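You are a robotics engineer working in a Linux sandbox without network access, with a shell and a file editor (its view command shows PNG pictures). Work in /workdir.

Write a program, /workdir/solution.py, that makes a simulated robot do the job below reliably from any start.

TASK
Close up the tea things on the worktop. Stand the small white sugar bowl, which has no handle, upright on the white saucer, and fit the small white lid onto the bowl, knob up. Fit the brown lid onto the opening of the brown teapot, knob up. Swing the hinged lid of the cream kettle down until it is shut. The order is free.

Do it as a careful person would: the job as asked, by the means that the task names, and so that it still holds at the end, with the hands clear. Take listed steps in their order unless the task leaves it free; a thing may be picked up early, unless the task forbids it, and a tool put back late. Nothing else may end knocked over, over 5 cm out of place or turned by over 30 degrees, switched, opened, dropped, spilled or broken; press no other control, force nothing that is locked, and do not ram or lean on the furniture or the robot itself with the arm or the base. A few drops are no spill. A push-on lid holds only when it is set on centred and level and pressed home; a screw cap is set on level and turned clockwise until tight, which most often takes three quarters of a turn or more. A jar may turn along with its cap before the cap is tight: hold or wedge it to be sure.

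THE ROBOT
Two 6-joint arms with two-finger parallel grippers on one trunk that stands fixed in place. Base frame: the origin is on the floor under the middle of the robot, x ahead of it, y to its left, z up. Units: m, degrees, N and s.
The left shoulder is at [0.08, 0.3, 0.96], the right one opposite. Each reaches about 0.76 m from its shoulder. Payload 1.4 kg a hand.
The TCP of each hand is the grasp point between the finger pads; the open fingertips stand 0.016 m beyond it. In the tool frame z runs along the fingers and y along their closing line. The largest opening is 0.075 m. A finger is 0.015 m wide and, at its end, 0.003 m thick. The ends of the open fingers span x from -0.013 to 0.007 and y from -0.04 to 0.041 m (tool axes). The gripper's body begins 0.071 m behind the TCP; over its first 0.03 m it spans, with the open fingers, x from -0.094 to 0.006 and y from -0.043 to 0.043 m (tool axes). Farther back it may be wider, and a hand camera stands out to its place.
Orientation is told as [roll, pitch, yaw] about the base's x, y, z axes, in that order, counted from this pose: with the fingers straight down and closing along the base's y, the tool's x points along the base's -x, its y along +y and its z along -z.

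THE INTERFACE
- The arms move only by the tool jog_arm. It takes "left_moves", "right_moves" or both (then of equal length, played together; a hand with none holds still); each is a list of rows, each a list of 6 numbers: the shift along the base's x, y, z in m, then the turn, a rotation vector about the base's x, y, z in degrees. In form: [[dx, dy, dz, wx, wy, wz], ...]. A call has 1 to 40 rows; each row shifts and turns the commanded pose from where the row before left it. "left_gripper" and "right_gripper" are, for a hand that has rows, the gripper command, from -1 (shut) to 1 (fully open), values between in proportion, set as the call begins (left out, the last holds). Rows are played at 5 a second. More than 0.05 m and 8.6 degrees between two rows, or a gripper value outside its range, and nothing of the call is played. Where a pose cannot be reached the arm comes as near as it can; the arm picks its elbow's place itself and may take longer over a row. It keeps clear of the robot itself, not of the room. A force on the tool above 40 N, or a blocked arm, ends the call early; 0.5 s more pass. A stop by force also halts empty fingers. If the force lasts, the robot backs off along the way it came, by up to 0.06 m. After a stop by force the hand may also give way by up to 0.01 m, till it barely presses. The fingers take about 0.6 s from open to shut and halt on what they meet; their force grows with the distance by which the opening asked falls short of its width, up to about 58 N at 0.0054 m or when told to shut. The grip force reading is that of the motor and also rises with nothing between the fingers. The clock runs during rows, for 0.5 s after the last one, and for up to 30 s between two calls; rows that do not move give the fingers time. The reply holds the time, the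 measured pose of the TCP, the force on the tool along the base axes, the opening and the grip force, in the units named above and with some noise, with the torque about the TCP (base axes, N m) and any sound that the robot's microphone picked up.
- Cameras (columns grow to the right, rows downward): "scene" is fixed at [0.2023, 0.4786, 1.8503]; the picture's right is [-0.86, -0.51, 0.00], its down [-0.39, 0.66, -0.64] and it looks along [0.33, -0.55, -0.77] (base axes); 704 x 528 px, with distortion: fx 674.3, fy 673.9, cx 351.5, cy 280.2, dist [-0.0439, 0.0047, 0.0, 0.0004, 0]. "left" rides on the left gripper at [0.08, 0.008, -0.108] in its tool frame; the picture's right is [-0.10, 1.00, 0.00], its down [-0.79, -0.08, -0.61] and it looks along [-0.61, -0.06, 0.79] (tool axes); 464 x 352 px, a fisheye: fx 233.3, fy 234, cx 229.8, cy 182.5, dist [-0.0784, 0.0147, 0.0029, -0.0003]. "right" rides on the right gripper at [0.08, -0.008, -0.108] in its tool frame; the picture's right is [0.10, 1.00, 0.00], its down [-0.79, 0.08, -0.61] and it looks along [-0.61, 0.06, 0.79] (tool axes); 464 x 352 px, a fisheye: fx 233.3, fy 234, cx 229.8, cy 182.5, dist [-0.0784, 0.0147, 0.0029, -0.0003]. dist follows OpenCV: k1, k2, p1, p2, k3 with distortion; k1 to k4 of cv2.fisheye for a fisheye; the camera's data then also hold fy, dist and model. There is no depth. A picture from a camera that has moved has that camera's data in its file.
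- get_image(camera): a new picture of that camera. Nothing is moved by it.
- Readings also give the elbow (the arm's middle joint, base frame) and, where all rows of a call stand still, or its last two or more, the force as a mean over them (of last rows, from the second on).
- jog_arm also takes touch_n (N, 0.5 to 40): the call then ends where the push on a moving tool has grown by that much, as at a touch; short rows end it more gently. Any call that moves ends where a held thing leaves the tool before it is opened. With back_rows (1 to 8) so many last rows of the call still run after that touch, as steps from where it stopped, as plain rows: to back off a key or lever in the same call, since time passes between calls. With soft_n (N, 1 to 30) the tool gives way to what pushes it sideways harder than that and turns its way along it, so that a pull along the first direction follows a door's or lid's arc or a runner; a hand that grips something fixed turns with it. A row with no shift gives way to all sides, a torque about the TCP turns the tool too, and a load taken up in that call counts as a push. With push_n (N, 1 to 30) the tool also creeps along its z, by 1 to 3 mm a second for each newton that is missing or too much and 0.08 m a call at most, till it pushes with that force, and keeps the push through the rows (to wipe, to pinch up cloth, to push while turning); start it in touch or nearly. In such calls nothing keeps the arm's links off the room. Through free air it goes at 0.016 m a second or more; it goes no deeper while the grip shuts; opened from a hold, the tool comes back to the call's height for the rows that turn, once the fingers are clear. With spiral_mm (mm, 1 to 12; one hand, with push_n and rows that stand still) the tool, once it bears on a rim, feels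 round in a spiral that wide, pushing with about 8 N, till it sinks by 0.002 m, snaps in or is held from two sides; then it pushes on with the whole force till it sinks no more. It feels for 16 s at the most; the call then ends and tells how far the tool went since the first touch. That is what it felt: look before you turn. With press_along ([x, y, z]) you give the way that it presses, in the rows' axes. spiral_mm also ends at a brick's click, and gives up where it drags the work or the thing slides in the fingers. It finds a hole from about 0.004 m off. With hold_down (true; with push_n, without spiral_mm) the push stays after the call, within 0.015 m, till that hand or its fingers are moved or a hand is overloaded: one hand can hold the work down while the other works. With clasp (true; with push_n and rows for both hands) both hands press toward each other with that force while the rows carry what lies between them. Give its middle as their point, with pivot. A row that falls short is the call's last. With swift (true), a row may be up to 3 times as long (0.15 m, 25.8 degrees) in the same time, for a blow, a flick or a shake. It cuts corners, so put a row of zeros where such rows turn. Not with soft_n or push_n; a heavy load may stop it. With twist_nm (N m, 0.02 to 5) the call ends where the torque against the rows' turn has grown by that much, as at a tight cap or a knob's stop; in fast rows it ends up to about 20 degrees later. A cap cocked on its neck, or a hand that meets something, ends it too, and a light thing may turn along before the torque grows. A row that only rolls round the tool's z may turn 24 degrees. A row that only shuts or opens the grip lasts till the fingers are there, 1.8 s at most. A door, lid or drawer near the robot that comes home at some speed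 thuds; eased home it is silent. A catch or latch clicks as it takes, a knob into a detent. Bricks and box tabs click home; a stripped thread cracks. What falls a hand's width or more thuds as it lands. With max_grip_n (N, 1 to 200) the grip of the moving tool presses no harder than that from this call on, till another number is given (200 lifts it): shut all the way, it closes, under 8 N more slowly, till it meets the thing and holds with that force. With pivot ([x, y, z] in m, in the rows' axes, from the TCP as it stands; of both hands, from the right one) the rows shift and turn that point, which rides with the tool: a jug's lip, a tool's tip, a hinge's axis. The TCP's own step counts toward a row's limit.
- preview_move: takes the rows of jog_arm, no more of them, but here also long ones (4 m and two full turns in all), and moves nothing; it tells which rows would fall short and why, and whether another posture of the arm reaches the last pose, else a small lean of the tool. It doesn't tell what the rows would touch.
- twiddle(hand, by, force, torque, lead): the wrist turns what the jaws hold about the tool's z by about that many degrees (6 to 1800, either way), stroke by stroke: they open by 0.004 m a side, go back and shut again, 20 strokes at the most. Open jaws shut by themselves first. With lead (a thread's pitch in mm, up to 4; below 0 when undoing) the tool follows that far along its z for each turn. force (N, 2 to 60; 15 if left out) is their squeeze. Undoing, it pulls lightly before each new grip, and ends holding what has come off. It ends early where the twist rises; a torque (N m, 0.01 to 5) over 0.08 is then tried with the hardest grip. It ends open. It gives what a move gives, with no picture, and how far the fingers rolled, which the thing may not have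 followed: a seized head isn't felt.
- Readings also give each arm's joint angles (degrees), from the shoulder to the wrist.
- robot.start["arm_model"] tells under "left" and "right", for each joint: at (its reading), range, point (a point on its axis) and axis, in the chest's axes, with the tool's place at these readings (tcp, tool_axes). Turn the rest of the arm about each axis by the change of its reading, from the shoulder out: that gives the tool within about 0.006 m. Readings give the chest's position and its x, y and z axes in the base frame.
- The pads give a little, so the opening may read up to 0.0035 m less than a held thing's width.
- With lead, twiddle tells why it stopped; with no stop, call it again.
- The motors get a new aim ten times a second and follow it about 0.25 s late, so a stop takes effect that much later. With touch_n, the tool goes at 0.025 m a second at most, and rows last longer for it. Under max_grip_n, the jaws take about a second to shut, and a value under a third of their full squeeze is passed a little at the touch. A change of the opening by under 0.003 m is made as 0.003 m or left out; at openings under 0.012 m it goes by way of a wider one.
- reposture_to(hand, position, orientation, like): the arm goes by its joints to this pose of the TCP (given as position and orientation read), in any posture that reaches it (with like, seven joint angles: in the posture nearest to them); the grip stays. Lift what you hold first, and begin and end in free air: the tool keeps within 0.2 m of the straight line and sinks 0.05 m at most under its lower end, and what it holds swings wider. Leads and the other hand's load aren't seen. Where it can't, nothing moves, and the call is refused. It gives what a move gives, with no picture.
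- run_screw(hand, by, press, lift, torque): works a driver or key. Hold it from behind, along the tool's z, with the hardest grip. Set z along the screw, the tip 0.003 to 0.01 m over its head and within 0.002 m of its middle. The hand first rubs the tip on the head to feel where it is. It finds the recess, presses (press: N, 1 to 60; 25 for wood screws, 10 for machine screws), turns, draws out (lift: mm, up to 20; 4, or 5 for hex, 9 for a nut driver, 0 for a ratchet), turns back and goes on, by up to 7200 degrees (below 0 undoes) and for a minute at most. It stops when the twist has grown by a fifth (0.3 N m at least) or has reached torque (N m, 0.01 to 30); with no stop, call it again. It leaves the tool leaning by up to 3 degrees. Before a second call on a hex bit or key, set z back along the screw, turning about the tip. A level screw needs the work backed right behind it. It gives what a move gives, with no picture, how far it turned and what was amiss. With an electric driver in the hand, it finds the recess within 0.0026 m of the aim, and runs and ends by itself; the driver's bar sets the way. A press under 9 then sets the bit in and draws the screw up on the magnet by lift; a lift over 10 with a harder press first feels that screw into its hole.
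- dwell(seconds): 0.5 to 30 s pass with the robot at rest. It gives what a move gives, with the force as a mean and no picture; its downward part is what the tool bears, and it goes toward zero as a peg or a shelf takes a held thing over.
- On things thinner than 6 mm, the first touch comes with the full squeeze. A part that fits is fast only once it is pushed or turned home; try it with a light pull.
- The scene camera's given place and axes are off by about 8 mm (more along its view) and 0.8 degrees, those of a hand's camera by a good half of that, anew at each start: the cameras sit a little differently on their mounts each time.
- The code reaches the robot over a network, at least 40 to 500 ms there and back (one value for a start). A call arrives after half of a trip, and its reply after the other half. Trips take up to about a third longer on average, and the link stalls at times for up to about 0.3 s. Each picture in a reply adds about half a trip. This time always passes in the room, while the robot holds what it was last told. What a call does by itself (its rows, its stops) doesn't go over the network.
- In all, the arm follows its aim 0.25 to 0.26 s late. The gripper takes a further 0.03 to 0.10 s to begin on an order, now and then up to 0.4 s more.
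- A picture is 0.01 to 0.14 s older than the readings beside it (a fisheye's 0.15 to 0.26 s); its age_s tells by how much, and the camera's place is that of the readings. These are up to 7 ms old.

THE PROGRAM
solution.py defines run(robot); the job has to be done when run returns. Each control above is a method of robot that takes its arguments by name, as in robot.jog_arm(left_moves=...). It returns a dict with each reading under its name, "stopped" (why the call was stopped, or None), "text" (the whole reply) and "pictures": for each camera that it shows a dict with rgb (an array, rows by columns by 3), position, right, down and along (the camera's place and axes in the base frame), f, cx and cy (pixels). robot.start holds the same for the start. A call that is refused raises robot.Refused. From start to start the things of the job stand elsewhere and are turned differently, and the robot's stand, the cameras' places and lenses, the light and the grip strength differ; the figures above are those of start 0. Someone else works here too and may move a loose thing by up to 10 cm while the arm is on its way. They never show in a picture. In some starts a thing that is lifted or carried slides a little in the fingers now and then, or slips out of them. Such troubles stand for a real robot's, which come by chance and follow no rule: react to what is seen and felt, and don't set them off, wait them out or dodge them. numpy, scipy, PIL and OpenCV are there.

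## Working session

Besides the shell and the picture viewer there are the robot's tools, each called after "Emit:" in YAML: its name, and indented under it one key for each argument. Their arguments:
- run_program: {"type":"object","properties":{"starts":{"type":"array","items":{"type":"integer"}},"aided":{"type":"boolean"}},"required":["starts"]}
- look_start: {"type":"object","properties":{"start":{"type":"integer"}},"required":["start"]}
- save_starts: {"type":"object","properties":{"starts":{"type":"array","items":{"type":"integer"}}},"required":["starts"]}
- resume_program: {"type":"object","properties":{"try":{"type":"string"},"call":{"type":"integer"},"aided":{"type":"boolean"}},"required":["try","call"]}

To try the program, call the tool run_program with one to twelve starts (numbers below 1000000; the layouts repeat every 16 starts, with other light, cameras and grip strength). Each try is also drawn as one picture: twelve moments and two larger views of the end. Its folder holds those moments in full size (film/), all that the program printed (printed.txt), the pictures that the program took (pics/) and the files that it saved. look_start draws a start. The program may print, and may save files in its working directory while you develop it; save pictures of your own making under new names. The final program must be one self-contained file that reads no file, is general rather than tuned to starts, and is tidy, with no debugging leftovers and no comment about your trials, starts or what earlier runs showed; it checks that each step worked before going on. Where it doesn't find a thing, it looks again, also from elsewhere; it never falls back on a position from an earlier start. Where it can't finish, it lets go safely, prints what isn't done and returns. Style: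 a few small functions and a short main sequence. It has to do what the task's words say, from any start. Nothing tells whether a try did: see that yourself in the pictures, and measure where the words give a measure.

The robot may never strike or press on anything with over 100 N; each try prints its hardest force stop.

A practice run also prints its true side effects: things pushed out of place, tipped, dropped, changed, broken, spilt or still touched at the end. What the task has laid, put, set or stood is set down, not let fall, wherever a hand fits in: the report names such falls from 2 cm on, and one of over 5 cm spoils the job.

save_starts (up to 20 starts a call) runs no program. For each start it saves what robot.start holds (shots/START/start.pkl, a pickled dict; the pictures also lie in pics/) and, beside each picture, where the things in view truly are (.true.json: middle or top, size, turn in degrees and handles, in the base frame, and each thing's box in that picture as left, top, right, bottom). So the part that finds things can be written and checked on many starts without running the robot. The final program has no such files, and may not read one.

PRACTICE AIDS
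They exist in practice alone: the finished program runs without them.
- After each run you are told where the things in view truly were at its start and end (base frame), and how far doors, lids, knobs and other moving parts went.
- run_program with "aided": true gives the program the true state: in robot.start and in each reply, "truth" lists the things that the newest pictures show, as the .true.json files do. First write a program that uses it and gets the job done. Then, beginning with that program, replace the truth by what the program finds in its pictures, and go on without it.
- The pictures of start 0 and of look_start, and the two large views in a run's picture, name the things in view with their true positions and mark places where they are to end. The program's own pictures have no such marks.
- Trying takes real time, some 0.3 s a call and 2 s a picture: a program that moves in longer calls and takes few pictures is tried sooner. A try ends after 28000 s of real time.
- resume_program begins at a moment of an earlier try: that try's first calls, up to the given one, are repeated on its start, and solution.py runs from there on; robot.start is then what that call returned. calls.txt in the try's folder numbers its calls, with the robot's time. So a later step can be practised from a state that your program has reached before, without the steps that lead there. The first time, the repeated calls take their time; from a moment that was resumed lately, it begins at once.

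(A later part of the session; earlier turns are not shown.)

```bash
cd /workdir && ls && wc -l p*.py dev.py solution.py
```

```text
P.pkl
__pycache__
build.sh
cal_f.py
cams.pkl
cams2.pkl
dev.py
fit1.py
fit2.py
fit3.py
kin.py
off.py
p1_shapes.py
p2_see.py
p3_hand.py
p4_job.py
pics
replay.pkl
replay.py
runs
scenes.pkl
shots
show.py
show2.py
sm.sh
solution.py
start0
t1.py
t10.py
t11.py
t12.py
t13.py
t14.py
t15.py
t16.py
t17.py
t18.py
t19.py
t2.py
t20.py
t21.py
t22.py
t23.py
t24.py
t25.py
t26.py
t27.py
t3.py
t4.py
t5.py
t6.py
t7.py
t8.py
t9.py
tr.sh
v
vis.py
   275 p1_shapes.py
   415 p2_see.py
   105 p3_hand.py
   355 p4_job.py
    71 dev.py
  1221 solution.py
  2442 total
```

```bash
cd /workdir && cat p1_shapes.py p2_see.py
```

```text
"""Close up the tea things: bowl on the saucer, both loose lids on, kettle shut.

All the things are turned bodies, so they are found by fitting their outlines to the edges in
the pictures. One Kalman filter holds their places together with the errors of the cameras and
of the arms' joints, so every picture also tells where the fingers truly are.
Units are metres and radians; poses are 4 x 4 matrices.
"""
import itertools

import cv2
import numpy as np
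from scipy.spatial.transform import Rotation
from scipy.special import expit

DEG = np.pi / 180
UP = np.array([0.0, 0.0, 1.0])
SIDES = ("left", "right")
BOWL, SAUCER, WHITE_LID = "sugar bowl", "saucer", "white lid"
TEAPOT, BROWN_LID, KETTLE, KETTLE_LID = "teapot", "brown lid", "kettle", "kettle lid"
FINGERS = "fingers"
CLEAREST_FIRST = (SAUCER, BOWL, WHITE_LID, TEAPOT, BROWN_LID, KETTLE, KETTLE_LID)


def millimetres(*numbers, per_point=2):
    return np.reshape(numbers, (-1, per_point)) / 1000


# (radius, height) from the middle of the foot, up the outside and back to the axis.
PROFILE = {
    KETTLE: millimetres(0, 0, 77, 0, 77, 16, 77.9, 16, 77.7, 30, 74.8, 60, 70.1, 100, 65.1, 148,
                        59.2, 191, 59.1, 195.5, 54.6, 195.7, 70, 40, 0, 40),
    TEAPOT: millimetres(0, 0, 44.9, 0, 47, 4.6, 52, 11.7, 61.3, 28.9, 66.4, 39, 70.2, 58.3, 66.6, 79.7,
                        63.3, 90.3, 58.6, 101.1, 50.6, 107.3, 43.1, 111.6, 41.5, 115.7, 38.7, 116,
                        38.9, 107.4, 60, 60, 0, 10),
    SAUCER: millimetres(0, 0, 36.2, 0, 43.6, 6, 67.2, 13.6, 67, 14.2, 38.1, 4.8, 0, 4.8),
    BOWL: millimetres(0, 0, 27.9, 0, 30.3, 4.5, 38.5, 17, 43.2, 25.5, 44.7, 34.6, 42.7, 44.9,
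                      38.6, 57.2, 39.2, 63.7, 38.5, 65.6, 35.6, 65.7, 36, 58.1, 41, 34, 25, 6, 0, 6),
    WHITE_LID: millimetres(0, 0, 31.5, 0, 32.3, 6.7, 38.6, 8.2, 39, 8.9, 38.8, 10.1, 24.7, 15.6,
                           14.9, 17.7, 5.9, 19.4, 5.1, 23.6, 6.2, 25.9, 9.4, 30, 9.2, 33.9, 7.4, 35.7,
                           0, 36.1),
    BROWN_LID: millimetres(0, 0, 36.2, 0, 35.6, 6.6, 42.4, 7.5, 42.6, 8, 42.5, 8.9, 34.8, 13.1,
                           26.3, 17.4, 15.8, 20.2, 6, 22.8, 4.8, 27.6, 6.4, 29.7, 9.4, 33.6, 8.8, 37.1,
                           6.9, 39, 0, 39.4),
    KETTLE_LID: millimetres(0, -6.9, 52.7, -6.9, 52.8, -3.5, 58.7, -3.5, 57.9, 1.5, 40, 5.7, 0, 9),
}
KNOB_PROFILE = millimetres(0, 7, 5.6, 7, 5.1, 14.3, 7.1, 16.5, 11.2, 19.4, 11.5, 23.7, 9, 26, 0, 27.1)
RADIUS = {name: profile[:, 0].max() for name, profile in PROFILE.items()}
COLOUR = {KETTLE: "cream", TEAPOT: "brown", SAUCER: "white", BOWL: "white", WHITE_LID: "white",
          BROWN_LID: "brown", KETTLE_LID: "dark", FINGERS: "dark"}
# How well an outline of each colour must match before it counts as found.
CONVINCING = {"white": 0.45, "brown": 0.3, "cream": 0.23, "dark": 0.28}
WORKTOP_HEIGHT = 0.91
WORKTOP_TILES = [(x, y, WORKTOP_HEIGHT)
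                 for x in np.arange(0.38, 0.82, 0.13) for y in np.arange(-0.5, 0.35, 0.13)]
HINGE_RADIUS, HINGE_HEIGHT, KETTLE_LID_FRONT = 0.0626, 0.199, -0.042
# What each loose thing goes on, and how high its foot then is over that thing's foot.
SEAT = {BROWN_LID: (TEAPOT, 0.1083), BOWL: (SAUCER, 0.005), WHITE_LID: (BOWL, 0.0583)}
# How far off the middle of its seat it may seem when it sits well.
PLAY = {BROWN_LID: 0.007, BOWL: 0.01, WHITE_LID: 0.007}
# Where it is pinched, as (radius, height), and the point between the pads that goes there.
PINCH = {BROWN_LID: (0, 0.0356), BOWL: (0.0373, 0.055), WHITE_LID: (0, 0.0316)}
WEIGHT = {BROWN_LID: 1.0, BOWL: 1.5, WHITE_LID: 0.7}
KNOB_FOOT, KNOB_HEIGHT = np.array([-0.012, 0, 0]), 0.0226
PAD = np.array([0, 0, 0.009])
FULL_OPENING = 0.075
HOVER = 0.035
# Places of the hands, as (x, y, z, pitch in degrees): out of the way, and to look from.
REST = {"left": (0.24, 0.50, 1.08, 32), "right": (0.30, -0.31, 1.10, 32)}
OVERVIEWS = {"left": [(0.33, 0.20, 1.10, 32), (0.40, 0.16, 1.17, 58), (0.36, 0.30, 1.16, 38)],
             "right": [(0.33, -0.24, 1.10, 32), (0.40, -0.18, 1.17, 58), (0.30, -0.12, 1.16, 38)]}

# Edge of the shut +y finger as its own camera sees it, in the tool frame: from the root along
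# the pad to the tip and back along the outside.
FINGER = millimetres(-46, 2, -32, -17.3, 0, 0.6, -4.2, 0.1, 15.7, 6.1, 0.2, 15.7, 7.1, 2.5, 15.1,
                     7, 7.2, -11, 7, 16, -38, 7, 27, -64, per_point=3)


def turn(vector):
    return cv2.Rodrigues(np.asarray(vector, float))[0]


def turn_between(start, end):
    """Rotation vector, in the base frame, that takes one pose's axes to the other's."""
    return Rotation.from_matrix(end[:3, :3] @ start[:3, :3].T).as_rotvec()


def frame(place=(0, 0, 0), axes=np.eye(3)):
    pose = np.eye(4)
    pose[:3, :3], pose[:3, 3] = axes, place
    return pose


def inverse(pose):
    return frame(-pose[:3, :3].T @ pose[:3, 3], pose[:3, :3].T)


def apply(pose, points):
    return points @ pose[:3, :3].T + pose[:3, 3]


def unit(vectors):
    return vectors / (np.linalg.norm(vectors, axis=-1, keepdims=True) + 1e-12)


def raised(pose, height):
    return frame(height * UP) @ pose


def miss(place, goal):
    """Level distance and height of one place from another."""
    gap = place - goal
    return np.hypot(*gap[:2]), gap[2]


def best_of(rated, count):
    """The best few of (rating, item) pairs, without their ratings."""
    return [item for _, item in sorted(rated, key=lambda pair: -pair[0])[:count]]


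def hand_axes(pitch, yaw, roll=0.0):
    """Tool axes with the fingers pitched forward from straight down, heading along yaw."""
    return turn([0, 0, yaw]) @ turn([0, -pitch, 0]) @ turn([roll, 0, 0]) @ np.diag([-1.0, 1, -1])


def read_pose(reading, side):
    roll, pitch, yaw = np.radians(reading[side + "_orientation"])
    return frame(reading[side + "_position"], hand_axes(-pitch, yaw, roll))


def picture_pose(picture):
    axes = np.transpose([picture["right"], picture["down"], picture["along"]])
    return frame(picture["position"], Rotation.from_matrix(axes).as_matrix())


def hidden_by(profile, points, eye):
    """Which points a turned body hides from the eye (all in the body's frame)."""
    low, rise = profile[:-1], np.diff(profile, axis=0)
    height = np.where(np.abs(rise[:, 1]) < 1e-6, 1e-6, rise[:, 1])
    sight = eye - points
    radius = low[:, 0] + rise[:, 0] / height * (points[:, 2:] - low[:, 1])
    flare = rise[:, 0] / height * sight[:, 2:]
    a = (sight[:, :2] ** 2).sum(1)[:, None] - flare ** 2
    b = (points[:, :2] * sight[:, :2]).sum(1)[:, None] - radius * flare
    c = (points[:, :2] ** 2).sum(1)[:, None] - radius ** 2
    square = b * b - a * c
    along = (-b + np.multiply.outer([1, -1], np.sqrt(np.abs(square)))) / a
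    share = (points[:, 2:] + along * sight[:, 2:] - low[:, 1]) / height
    return ((square > 0) & (along > 1e-3) & (along < 1) & (share >= 0) & (share <= 1)).any((0, 2))


def outline(profile, eye, step):
    """Points, a step apart, on the visible outline of a turned body, and its normals there."""
    run = np.diff(profile, axis=0)
    normal = unit(run[:, ::-1] * [1, -1])
    reach, bearing = np.hypot(*eye[:2]), np.arctan2(eye[1], eye[0])
    rows = []
    for i, (radius, height) in enumerate(profile[:-1]):
        level = normal[i] @ (radius, height - eye[2])
        if abs(level) < abs(normal[i, 0]) * reach:
            count = max(1, round(np.linalg.norm(run[i]) / step))
            swing = np.arccos(level / (normal[i, 0] * reach))
            rows += [[*(profile[i] + run[i] * (k + 0.5) / count), *normal[i], bearing + sign * swing]
                     for k in range(count) for sign in (1, -1)]
        if i and normal[i - 1] @ run[i] < 0:
            angle = np.arange(0, 2 * np.pi, step / radius)
            sight = np.c_[reach * np.cos(angle) - radius, np.full_like(angle, eye[2] - height)]
            below, above = sight @ normal[i - 1], sight @ normal[i]
            blend = unit(np.outer(abs(above), normal[i - 1]) + np.outer(abs(below), normal[i]))
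            rows += [[radius, height, *blend[k], bearing + angle[k]]
                     for k in np.flatnonzero(below * above < 0)]
    radius, height, out, up, angle = np.reshape(rows, (-1, 5)).T
    points = np.c_[radius * np.cos(angle), radius * np.sin(angle), height]
    normals = np.c_[out * np.cos(angle), out * np.sin(angle), up]
    seen = ~hidden_by(profile, points + 2e-4 * normals, eye)
    return points[seen], normals[seen]


def kettle_lid_outline(eye, step):
    """The outline of a dome whose front is cut off, and of the knob on it."""
    dome, dome_normals = outline(PROFILE[KETTLE_LID], eye, step)
    knob, knob_normals = outline(KNOB_PROFILE, eye - KNOB_FOOT, step / 2)
    keep = np.r_[(dome[:, 0] > KETTLE_LID_FRONT) & ~hidden_by(KNOB_PROFILE, dome - KNOB_FOOT, eye - KNOB_FOOT),
                 ~hidden_by(PROFILE[KETTLE_LID], knob + KNOB_FOOT, eye)]
    return np.r_[dome, knob + KNOB_FOOT][keep], np.r_[dome_normals, knob_normals][keep]


def finger_edges(opening):
    """The two fingers' edges at this opening, in the tool frame."""
    return [(FINGER + [0, opening / 2, 0]) * [1, sign, 1] for sign in (1, -1)]


def finger_outline(opening, eye):
    """Points on the outline of the fingers' front parts, and the normals there."""
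    points, normals = [], []
    for sign, edge in zip((1, -1), finger_edges(opening)):
        for start, end in zip(edge[:-2], edge[1:-1]):
            count = int(np.clip(np.linalg.norm(end - start) / 0.002, 2, 10))
            points += [start + (end - start) * (k + 0.5) / count for k in range(count)]
            normals += [sign * unit(np.cross(eye - start, end - start))] * count
    return np.array(points), np.array(normals)


class Arm:
    """Kinematics of one arm, and the pose of its camera on the tool."""

    JOINTS = [0, 1, 3, 4, 5, 6]

    def __init__(self, start, side):
        model, chest = start["arm_model"][side], np.array(start["chest position"])
        self.side = side
        self.rest = np.radians(model["at"])[self.JOINTS]
        self.low, self.high = np.radians(model["range"])[self.JOINTS].T
        self.points = np.array(model["point"])[self.JOINTS] + chest
        self.axes = unit(np.array(model["axis"])[self.JOINTS])
        self.tool = frame(model["tcp"] + chest,
                          Rotation.from_matrix(np.transpose(model["tool_axes"])).as_matrix())
        self.mount = inverse(read_pose(start, side)) @ picture_pose(start["pictures"][side])

    def read_joints(self, reading):
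        return np.radians(reading[self.side + "_joint angles"])[self.JOINTS]

    def links(self, joints):
        poses = [np.eye(4)]
        for point, axis, angle in zip(self.points, self.axes, joints - self.rest):
            axes = turn(axis * angle)
            poses.append(poses[-1] @ frame(point - axes @ point, axes))
        return poses[1:]

    def pose(self, joints):
        return self.links(joints)[-1] @ self.tool

    def slopes(self, joints):
        """How the tool's place and its turn change with each joint, one row for each."""
        links = self.links(joints)
        place = (links[-1] @ self.tool)[:3, 3]
        axes = [link[:3, :3] @ axis for link, axis in zip(links, self.axes)]
        levers = [place - apply(link, point) for link, point in zip(links, self.points)]
        return np.c_[np.cross(axes, levers), axes]

    def step_toward(self, joints, start, goal, damping=0.005):
        """Change of the joints that takes the tool about from one pose to the other."""
        weight = np.repeat([1, 0.2], 3)
        slope = self.slopes(joints) * weight
        error = np.r_[(goal - start)[:3, 3], turn_between(start, goal)] * weight
        return np.linalg.solve(slope @ slope.T + damping ** 2 * np.eye(6), slope @ error)

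    def solve(self, goal):
        """Joints for a pose, elbow up and ranges not considered; None if it is too far."""
        joints = np.radians([0, 25, 90, 40, 90, 0])
        for _ in range(40):
            step = self.step_toward(joints, self.pose(joints), goal)
            joints = joints + step * min(1, 0.3 / (np.abs(step).max() + 1e-12))
            if np.abs(step).max() < 1e-5:
                return joints
        return None

    def heading(self, place):
        return np.arctan2(*(place - self.points[0])[1::-1])

    def reaches(self, goal, elbow=24 * DEG):
        joints = self.solve(goal)
        return (joints is not None and joints[2] > elbow
                and np.all((joints > self.low + 5 * DEG) & (joints < self.high - 5 * DEG)))

    def pointing_at(self, place, pitch):
        """Pose with the fingers in the arm's own upright plane."""
        return frame(place, hand_axes(pitch, self.heading(place)))

    def least_pitch(self, *places):
        """How far forward the fingers must point to get to all these places, with the elbow
        well bent if that can be."""
        for elbow, pitch in itertools.product(np.radians([24, 18, 12]), np.radians(range(30, 105, 2))):
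            if all(self.reaches(self.pointing_at(place, pitch), elbow) for place in places):
                return pitch
        return np.pi


class View:
    """One picture: its lens, its colours and the readings that go with it."""

    def __init__(self, camera, picture, joints=None, opening=None):
        self.camera, self.picture, self.joints, self.opening = camera, picture, joints, opening
        self.pose = picture_pose(picture)
        self.rgb = cv2.GaussianBlur(picture["rgb"].astype(np.float32), (0, 0), 0.6)
        log = np.log(cv2.GaussianBlur(self.rgb, (0, 0), 0.8) + 4)
        self.tone = np.dstack([log.mean(2), log[..., 0] - log[..., 1], log[..., 1] - log[..., 2]])
        rows, columns = np.indices(log.shape[:2])
        height, width = rows.shape
        self.clear = np.zeros(rows.shape, np.float32)
        self.clear[4:-4, 4:-4] = 1
        if camera in SIDES:
            self.clear *= np.hypot(columns - width / 2, rows - height / 2) < width / 2
            self.clear *= rows < 0.74 * height
        self.unmasked = self.clear.copy()
        self.likeness = {}

    def pixels(self, points):
        """Where points given in the camera's frame show in the picture."""
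        lens, k = self.picture, self.picture["dist"]
        off_axis = np.hypot(points[..., 0], points[..., 1]) + 1e-9
        angle = np.arctan2(off_axis, points[..., 2])
        if lens["model"] == "fisheye":
            radius, terms = np.minimum(angle, 1.5), [k[3], k[2], k[1], k[0], 1]
        else:
            radius, terms = np.tan(np.minimum(angle, 1.0)), [k[4], k[1], k[0], 1]
        scale = radius * np.polyval(terms, radius ** 2) / off_axis
        return points[..., :2] * scale[..., None] * [lens["f"], lens["fy"]] + [lens["cx"], lens["cy"]]

    def pixels_and_normals(self, points, normals):
        """Pixels of outline points given in the camera's frame, and the outward directions."""
        pixels = self.pixels(points)
        along = unit(self.pixels(points + 1e-3 * np.cross(normals, points)) - pixels)
        return pixels, along[..., ::-1] * [-1, 1]
< truncated lines 314-421 >
...elf.value(side + " joints", state)
        return arm.pose(joints + offsets) @ inverse(arm.pose(joints)) @ pose

    def pose(self, name, state=None):
        """A thing's pose in the base frame, or in the tool frame while it is held."""
        value = self.value(name, state)
        if name == KETTLE_LID:
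            return self.kettle_lid_pose(*value, state)
        pose = frame(value[:3], turn([*value[3:], 0]))
        return self.held[name][1] @ pose @ self.held[name][2] if name in self.held else pose

    def kettle_lid_pose(self, bearing, angle, state=None):
        hinge = frame(axes=turn(bearing * UP)) @ frame([HINGE_RADIUS, 0, HINGE_HEIGHT], turn([0, angle, 0]))
        return self.pose(KETTLE, state) @ hinge @ frame([-HINGE_RADIUS, 0, 0])

    def place(self, name):
        return self.pose(name)[:3, 3]

    def seat(self, name):
        """Where a loose thing's foot belongs."""
        base, height = SEAT[name]
        return apply(self.pose(base), height * UP)

    def in_camera(self, view, names, state):
        """Poses in the camera's frame of things, of the fingers or of the "base"."""
        error = self.value(view.camera, state)
        from_given = inverse(frame(error[:3], turn(error[3:])))
        from_tool, given = None, view.pose
        if view.camera in SIDES:
            from_tool = from_given @ inverse(self.arms[view.camera].mount)
            given = self.true_pose(view.camera, view.joints, given, state)
        from_base = from_given @ inverse(given)
        parents = {FINGERS: from_tool, "base": from_base}
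        return [parents[name] if name in parents else
                (from_tool if name in self.held else from_base) @ self.pose(name, state)
                for name in names]

    def slopes(self, function, view, name, state):
        """Derivatives of something that depends on how a thing lies before a camera."""
        now = function(state)
        slope = np.zeros((len(now), len(state)))
        keys = {view.camera, view.camera + " joints", name, KETTLE if name == KETTLE_LID else name}
        for i in np.concatenate([self.slots[key] for key in keys if key in self.slots]):
            slope[:, i] = (function(state + 1e-6 * (np.arange(len(state)) == i)) - now) / 1e-6
        return slope

    def outline(self, view, name, state, coarse=False):
        """Points and normals of a thing's outline in its own frame, and its pose to the camera."""
        pose, = self.in_camera(view, [name], state)
        eye = inverse(pose)[:3, 3]
        if name == FINGERS:
            return *finger_outline(view.opening, eye), pose
        step = RADIUS[name] / 9 if coarse else max(0.0015, 0.008 * np.linalg.norm(eye))
        if name == KETTLE_LID:
            return *kettle_lid_outline(eye, step), pose
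        return *outline(PROFILE[name], eye, step), pose

    def marks(self, view, name, state):
        """Outline points of a thing (own frame) that the picture should show, their pixels and
        normals, and the share of the whole outline that they are."""
        points, normals, pose = self.outline(view, name, state)
        if len(points) == 0:
            return points, None, None, 0.0
        points_seen = apply(pose, points)
        pixels, normals = view.pixels_and_normals(points_seen, normals @ pose[:3, :3].T)
        seen = view.visible(name, pixels) > 0.99
        others = [other for other in self.things() if other != name and self.in_sight(view, other)]
        for other, there in zip(others, self.in_camera(view, others, state)):
            back = inverse(there)
            seen &= ~hidden_by(PROFILE[other], apply(back, points_seen), back[:3, 3])
        return points[seen], pixels[seen], normals[seen], seen.mean()

    def in_sight(self, view, name):
        return name not in self.held or self.held[name][0] == view.camera

    def support(self, view, name, state):
        """Share of a thing's visible outline that lies on edges of the picture."""
        points, pixels, normals, share = self.marks(view, name, state)
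        if len(points) < 12:
            return 0.0
        offset, weight = view.find_edges(pixels, normals, 2)
        return np.mean(np.sqrt(weight) * np.exp(-(offset / 1.2) ** 2)) * min(1, share / 0.4)

    def fit(self, view, name, state):
        """State and spread once a thing's outline is drawn onto the edges near it."""
        prior = np.linalg.inv(self.spread)
        for reach in (4, 3, 2, 2):
            points, pixels, normals, _ = self.marks(view, name, state)
            if len(points) < 12:
                return self.state, self.spread

            def seen(trial):
                return apply(self.in_camera(view, [name], trial)[0], points)

            offset, weight = view.find_edges(pixels, normals, reach)
            slope = self.slopes(lambda trial: (view.pixels(seen(trial)) * normals).sum(1), view, name, state)
            # Neighbouring points err together, and the whole outline may look a little swollen.
            weight *= 100 / (20 + len(points))
            swell = np.hypot(0.3, 3e-4 * view.picture["f"] / np.linalg.norm(seen(state).mean(0)))
            step = np.zeros_like(state)
            for _ in range(5):
                robust = weight / (1 + ((offset - slope @ step) / (reach / 3)) ** 2)
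                trust = np.diag(robust) - np.outer(robust, robust) / (robust.sum() + swell ** -2)
                spread = np.linalg.inv(prior + slope.T @ trust @ slope)
                step = spread @ (slope.T @ trust @ offset + prior @ (self.state - state))
            state = state + step
        return state, (spread + spread.T) / 2

    def spot(self, view, name):
        """Rating and state where a thing's outline best matches, within the uncertainty."""
        points, normals, pose = self.outline(view, name, self.state, coarse=True)
        if len(points) < 8:
            return 0.0, self.state
        middle, points, normals = points.mean(0), apply(pose, points), normals @ pose[:3, :3].T
        slope = self.slopes(lambda state: apply(self.in_camera(view, [name], state)[0], middle),
                            view, name, self.state)
        spread = slope @ self.spread @ slope.T
        gap = max(2.5, 0.002 * view.picture["f"] / np.linalg.norm(points.mean(0)))
        pixels, normals = view.pixels_and_normals(points, normals)
        if view.visible(name, pixels).mean() < 0.2:
            return 0.0, self.state
        # Sideways steps come first, so that the last axis only changes the apparent size.
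        sight = unit(points.mean(0))
        across = unit(np.cross(sight, [0, 1, 0]))
        basis = np.transpose([across, np.cross(sight, across), sight])
        axes = (basis @ np.linalg.cholesky(basis.T @ spread @ basis + 1e-9 * np.eye(3))).T
        counts = [int(3 * np.abs(view.pixels(points + axis) - pixels).max() / gap + 0.5) for axis in axes]
        grid = np.stack(np.meshgrid(*(np.linspace(-3, 3, 2 * n + 1) * (n > 0) for n in counts)), -1)
        grid = grid[np.linalg.norm(grid, axis=-1) < 3.5]
        merit = np.concatenate([view.rate_outline(name, view.pixels(points + part[:, None]), normals, gap)
                                for part in np.array_split(grid @ axes, len(grid) // 5000 + 1)])
        best = np.argmax(merit - 0.004 * (grid ** 2).sum(1))
        return merit[best], self.state + self.spread @ slope.T @ np.linalg.solve(spread, grid[best] @ axes)

    def match(self, view, name, state):
        """Fit from a rough match: its quality (0 to 1), the new state and the new spread."""
        state, spread = self.fit(view, name, state)
        change = state - self.state
        surprise = change @ np.linalg.solve(self.spread, change)
        return self.support(view, name, state) * (surprise < 40), state, spread

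    def track(self, view, name, closely=False):
        """Correct the estimate if the thing shows about where it is expected."""
        rating, state = self.spot(view, name)
        quality, state, spread = self.match(view, name, state) if rating > 0.2 else (0, None, None)
        self.note = (rating, quality, None)  # DEV
        if closely and rating > 0.05 and quality < 0.75:
            shifted = self.match_shifted(view, name)
            self.note = (rating, quality, shifted[0])  # DEV
            if shifted[0] > max(quality + 0.1, 0.6):
                quality, state, spread = shifted
        if quality > 0.42:
            self.state, self.spread = state, spread
        return quality > 0.42

    def match_shifted(self, view, name):
        """The best match of a thing that has been nudged, or has slid or swung in the fingers."""
        before, rough, found = (self.state.copy(), self.spread.copy()), [], [(0, None, None)]
        key = KETTLE if name == KETTLE_LID else name
        value, swings, deviation = self.value(key), [(0, 0)], [0.006, 0.006, 0, 0, 0]
        if name in self.held:
            swings = itertools.product(np.radians([-7, 0, 7]), np.radians(range(-21, 22, 7)))
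            deviation = [0.003, 0.002, 0.004, 4 * DEG, 4 * DEG]
        self.loosen(key, deviation)
        for swing in swings:
            self.state[self.slots[key]] = value + [0, 0, 0, *swing]
            rough.append(self.spot(view, name))
        for state in best_of([item for item in rough if item[0] > 0.3], 5):
            self.state[self.slots[key]] = self.value(key, state)
            found.append(self.match(view, name, state))
        self.state, self.spread = before
        return max(found, key=lambda match: match[0])

    def rate(self, view, name):
        """How well the colours along a thing's outline suit the estimate."""
        points, normals, pose = self.outline(view, name, self.state, coarse=True)
        pixels, normals = view.pixels_and_normals(apply(pose, points), normals @ pose[:3, :3].T)
        return view.rate_outline(name, pixels, normals, 2.5) if len(points) else 0.0

    def standing_guesses(self, view, name, places):
        """The best few fits in one picture of a thing on the worktop or on its seat."""
        guesses, rough = [(place, 0.03) for place in places], []
        if name in SEAT and SEAT[name][0] in self.known:
            guesses.append((self.seat(name), 0.006))
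        for guess in guesses:
            self.assume_standing(name, *guess)
            rating, state = self.spot(view, name)
            if rating > 0.35 and self.is_possible(name, state):
                rough.append((rating, (state, guess)))
        fits = []
        for state, guess in best_of(rough, 4):
            self.assume_standing(name, *guess)
            fits.append((view, *self.match(view, name, state)[1:]))
        return fits

    def kettle_lid_guesses(self, views):
        """For several angles of the kettle's lid, the bearings that suit the pictures best."""
        guesses = []
        for angle in np.radians([2, 25, 50, 70, 80, 90]):
            rough = []
            for bearing in np.radians(range(0, 360, 10)):
                self.assume(KETTLE_LID, [bearing, angle], 5 * DEG)
                rough.append((sum(self.rate(view, KETTLE_LID) for view in views), self.state.copy()))
            guesses += [(None, state, self.spread.copy()) for state in best_of(rough, 2)]
        return guesses

    def search(self, views, name, witnesses=1, places=WORKTOP_TILES):
        """Find a thing anew. The guess that the pictures bear out best wins, if enough of them do."""
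        self.known.discard(name)
        best = 0, self.state.copy(), self.spread.copy()
        self.tried = []  # DEV
        if name == KETTLE_LID:
            guesses = self.kettle_lid_guesses(views) if KETTLE in self.known else []
        else:
            guesses = [guess for view in views[-3:] for guess in self.standing_guesses(view, name, places)]
        for source, self.state, self.spread in guesses:
            for view in views:
                if view is not source:
                    self.track(view, name)
            scores = sorted((self.rate(view, name) * self.support(view, name, self.state) for view in views), reverse=True)
            self.tried.append((np.round(scores[:3], 2), self.value(name)[:3]))  # DEV
            enough = CONVINCING[COLOUR[name]]
            if scores[0] > enough and scores[witnesses - 1] > enough / 2 and sum(scores[:3]) > best[0]:
                best = sum(scores[:3]), self.state, self.spread
                self.known.add(name)
        _, self.state, self.spread = best
        return name in self.known

    def observe(self, view, target=None):
        """Correct the estimate from all known things; returns those that were seen."""
        seen = set()
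        self.notes = {}  # DEV
        for name in self.things():
            if self.in_sight(view, name):
                if name != KETTLE_LID:
                    self.loosen(name, [5e-4] * 3 + [DEG] * 2 if name in self.held else [2e-4] * 2 + [0] * 3)
                if self.track(view, name, closely=name == target or name in self.held or self.stands_low(name)):
                    seen.add(name)
                self.notes[name] = self.note  # DEV
        return seen

    def stands_low(self, name):
        return self.place(name)[2] < WORKTOP_HEIGHT + 0.01

    def is_possible(self, name, state):
        """Whether a thing would be within the robot's area and not inside another as high."""
        place = self.pose(name, state)[:3, 3]
        gaps = {other: miss(place, self.place(other)) for other in self.known - set(self.held)}
        return (min(miss(place, arm.points[0])[0] for arm in self.arms.values()) < (0.68 if name in SEAT else 0.85)
                and all(off > RADIUS[name] + RADIUS[other] - 0.02 or abs(high) > 0.002
                        for other, (off, high) in gaps.items()))

    def prepare(self, view):
        """Let the joints' errors drift with their travel, and rate the picture's colours."""
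        if view.camera in SIDES:
            travel = np.linalg.norm(view.joints - self.last_joints.get(view.camera, view.joints))
            self.loosen(view.camera + " joints", 0.003 * travel + 0.04 * DEG)
            self.last_joints[view.camera] = view.joints
        if view.camera not in self.wood:
            grid = np.stack(np.meshgrid(np.arange(0.36, 0.7, 0.01), np.arange(-0.4, 0.3, 0.01),
                                        WORKTOP_HEIGHT), -1).reshape(-1, 3)
            pixels = view.pixels(apply(self.in_camera(view, ["base"], self.state)[0], grid))
            tones = view.sample(view.tone, pixels[view.sample(view.clear, pixels) > 0.99])
            warmth = tones[:, 1] + tones[:, 2]
            self.wood[view.camera] = np.median(tones[warmth > np.percentile(warmth, 35)], 0)
        view.rate_colours(self.wood[view.camera])
        if view.camera in SIDES:
            if view.camera not in self.aligned and view.opening > 0.03 and self.track(view, FINGERS):
                self.aligned.add(view.camera)
            view.mask_fingers(self.in_camera(view, [FINGERS], self.state)[0])
```

```bash
cd /workdir && sed -n 36,150p p2_see.py
```

```text
        pixels = self.pixels(points)
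        along = unit(self.pixels(points + 1e-3 * np.cross(normals, points)) - pixels)
        return pixels, along[..., ::-1] * [-1, 1]

    @staticmethod
    def sample(image, pixels):
        grid = pixels.reshape(-1, pixels.shape[-2], 2).astype(np.float32)
        values = cv2.remap(image, grid[..., 0], grid[..., 1], cv2.INTER_LINEAR)
        return values.reshape(pixels.shape[:-1] + image.shape[2:])

    def mask_fingers(self, tool_in_camera):
        for edge in finger_edges(self.opening):
            corners = [self.pixels(apply(tool_in_camera, edge)).round().astype(np.int32)]
            cv2.fillPoly(self.clear, corners, 0)
            cv2.polylines(self.clear, corners, True, 0, 9)

    def rate_colours(self, wood):
        """How much each pixel looks like each material, judged against the worktop's wood."""
        light, red, _ = np.moveaxis(self.tone - wood, 2, 0)
        self.likeness = {
            "white": expit((-red - 0.06) / 0.02) * expit((light + 0.45) / 0.12),
            "cream": expit((-red - 0.04) / 0.02),
            "brown": expit((red + 0.02) / 0.02) * expit((-light - 0.15) / 0.06),
            "dark": expit((-red - 0.02) / 0.02) * expit((-light - 0.3) / 0.08),
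        }

    def visible(self, name, pixels):
        return self.sample(self.unmasked if name == FINGERS else self.clear, pixels)

    def rate_outline(self, name, pixels, normals, gap):
        """Share of an outline with the right colour just inside and another just outside."""
        inside, outside = pixels - gap * normals, pixels + gap * normals
        change = (self.sample(self.tone, inside) - self.sample(self.tone, outside)) * [1, 3, 2]
        contrast = np.minimum(np.linalg.norm(change, axis=-1) / 0.25, 1)
        alike = [self.sample(self.likeness[COLOUR[name]], where) for where in (inside, outside)]
        clear = self.visible(name, pixels)
        merit = clear * alike[0] * contrast * (1 - 0.4 * alike[1])
        return merit.sum(-1) / np.maximum(clear.sum(-1), 0.6 * clear.shape[-1])

    def find_edges(self, pixels, normals, reach):
        """Offset of the likeliest edge along each normal, and a weight for its clearness."""
        steps = np.arange(-reach - 1, reach + 1.01, 0.5)
        line = pixels[:, None] + steps[:, None] * normals[:, None]
        across = normals[:, None, ::-1] * [1, -1]
        colour = sum(self.sample(self.rgb, line + k * across) for k in (-1, 0, 1)) / 3
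        change = colour[:, 2:] - colour[:, :-2]
        grey = change.mean(2, keepdims=True)
        slope = np.sqrt(grey[..., 0] ** 2 + 4 * ((change - grey) ** 2).sum(2))
        slope /= colour.mean((1, 2))[:, None] + 8
        before, peak, after, steps = slope[:, :-2], slope[:, 1:-1], slope[:, 2:], steps[2:-2]
        merit = np.minimum(peak, 0.2) * (peak > before) * (peak >= after) * np.exp(-(steps / reach) ** 2)
        best = np.arange(len(pixels)), merit.argmax(1)
        bend = np.minimum(before[best] - 2 * peak[best] + after[best], -1e-9)
        offset = steps[best[1]] + 0.25 * np.clip((before[best] - after[best]) / bend, -1, 1)
        return offset, np.clip((peak[best] - 0.02) / 0.05, 0, 1) * (merit[best] > 0)


class World:
    """Kalman filter over the things' poses and the errors of the cameras and joints.

    A thing is (x, y, z, tilt, tilt) in the base frame, or relative to the hand that holds it.
    The kettle's lid is (bearing of its hinge, angle by which it is open).
    """

    def __init__(self, arms):
        self.arms, self.slots, self.held, self.wood, self.last_joints = arms, {}, {}, {}, {}
        self.state, self.spread, self.known, self.aligned = np.zeros(0), np.zeros((0, 0)), set(), set()
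        for name in PROFILE:
            self.assume(name, np.zeros(2 if name == KETTLE_LID else 5), 1.0)
        self.assume("scene", np.zeros(6), [0.006, 0.006, 0.011] + [0.45 * DEG] * 3)
        for side in SIDES:
            self.assume(side, np.zeros(6), [0.004, 0.004, 0.007] + [0.3 * DEG] * 3)
            self.assume(side + " joints", np.zeros(6), np.radians([0.6, 1.7, 1.6, 2.6, 1.6, 1.8]))

    def assume(self, key, mean, deviation):
        """Start this part of the estimate afresh."""
        if key not in self.slots:
            self.slots[key] = np.arange(len(mean)) + len(self.state)
            self.state = np.r_[self.state, mean]
            self.spread = np.pad(self.spread, (0, len(mean)))
        slot = self.slots[key]
        self.state[slot] = mean
        self.spread[slot, :] = self.spread[:, slot] = 0
        self.spread[slot, slot] = np.square(deviation)

    def assume_standing(self, name, place, leeway):
        """Start afresh with a thing about upright here; on the worktop it is quite level."""
        settled = [3e-4, 2e-3, 2e-3] if place[2] == WORKTOP_HEIGHT else [0.003, 3 * DEG, 3 * DEG]
        self.held.pop(name, None)
        self.assume(name, [*place, 0, 0], [leeway, leeway, *settled])

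    def assume_held(self, name, side, tool):
        """From now on a thing rides with this tool, and may slide or swing about its pads."""
        pads = frame(apply(tool, PAD), np.transpose([np.cross(tool[:3, 1], UP), tool[:3, 1], UP]))
        pads[:3, :3] = Rotation.from_matrix(pads[:3, :3]).as_matrix()
        self.held[name] = side, inverse(tool) @ pads, inverse(pads) @ self.pose(name)
        self.assume(name, np.zeros(5), [0.002, 0.002, 0.002, 3 * DEG, 3 * DEG])

    def loosen(self, key, deviation):
        self.spread[self.slots[key], self.slots[key]] += np.square(deviation)

    def value(self, key, state=None):
        return (self.state if state is None else state)[self.slots[key]]

    def things(self):
        return [name for name in CLEAREST_FIRST if name in self.known]

    def true_pose(self, side, joints, pose, state=None):
        """Where something on the tool truly is that is read to be at this pose."""
        arm = self.arms[side]
        offsets = self.value(side + " joints", state)
        return arm.pose(joints + offsets) @ inverse(arm.pose(joints)) @ pose

    def pose(self, name, state=None):
        """A thing's pose in the base frame, or in the tool frame while it is held."""
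```

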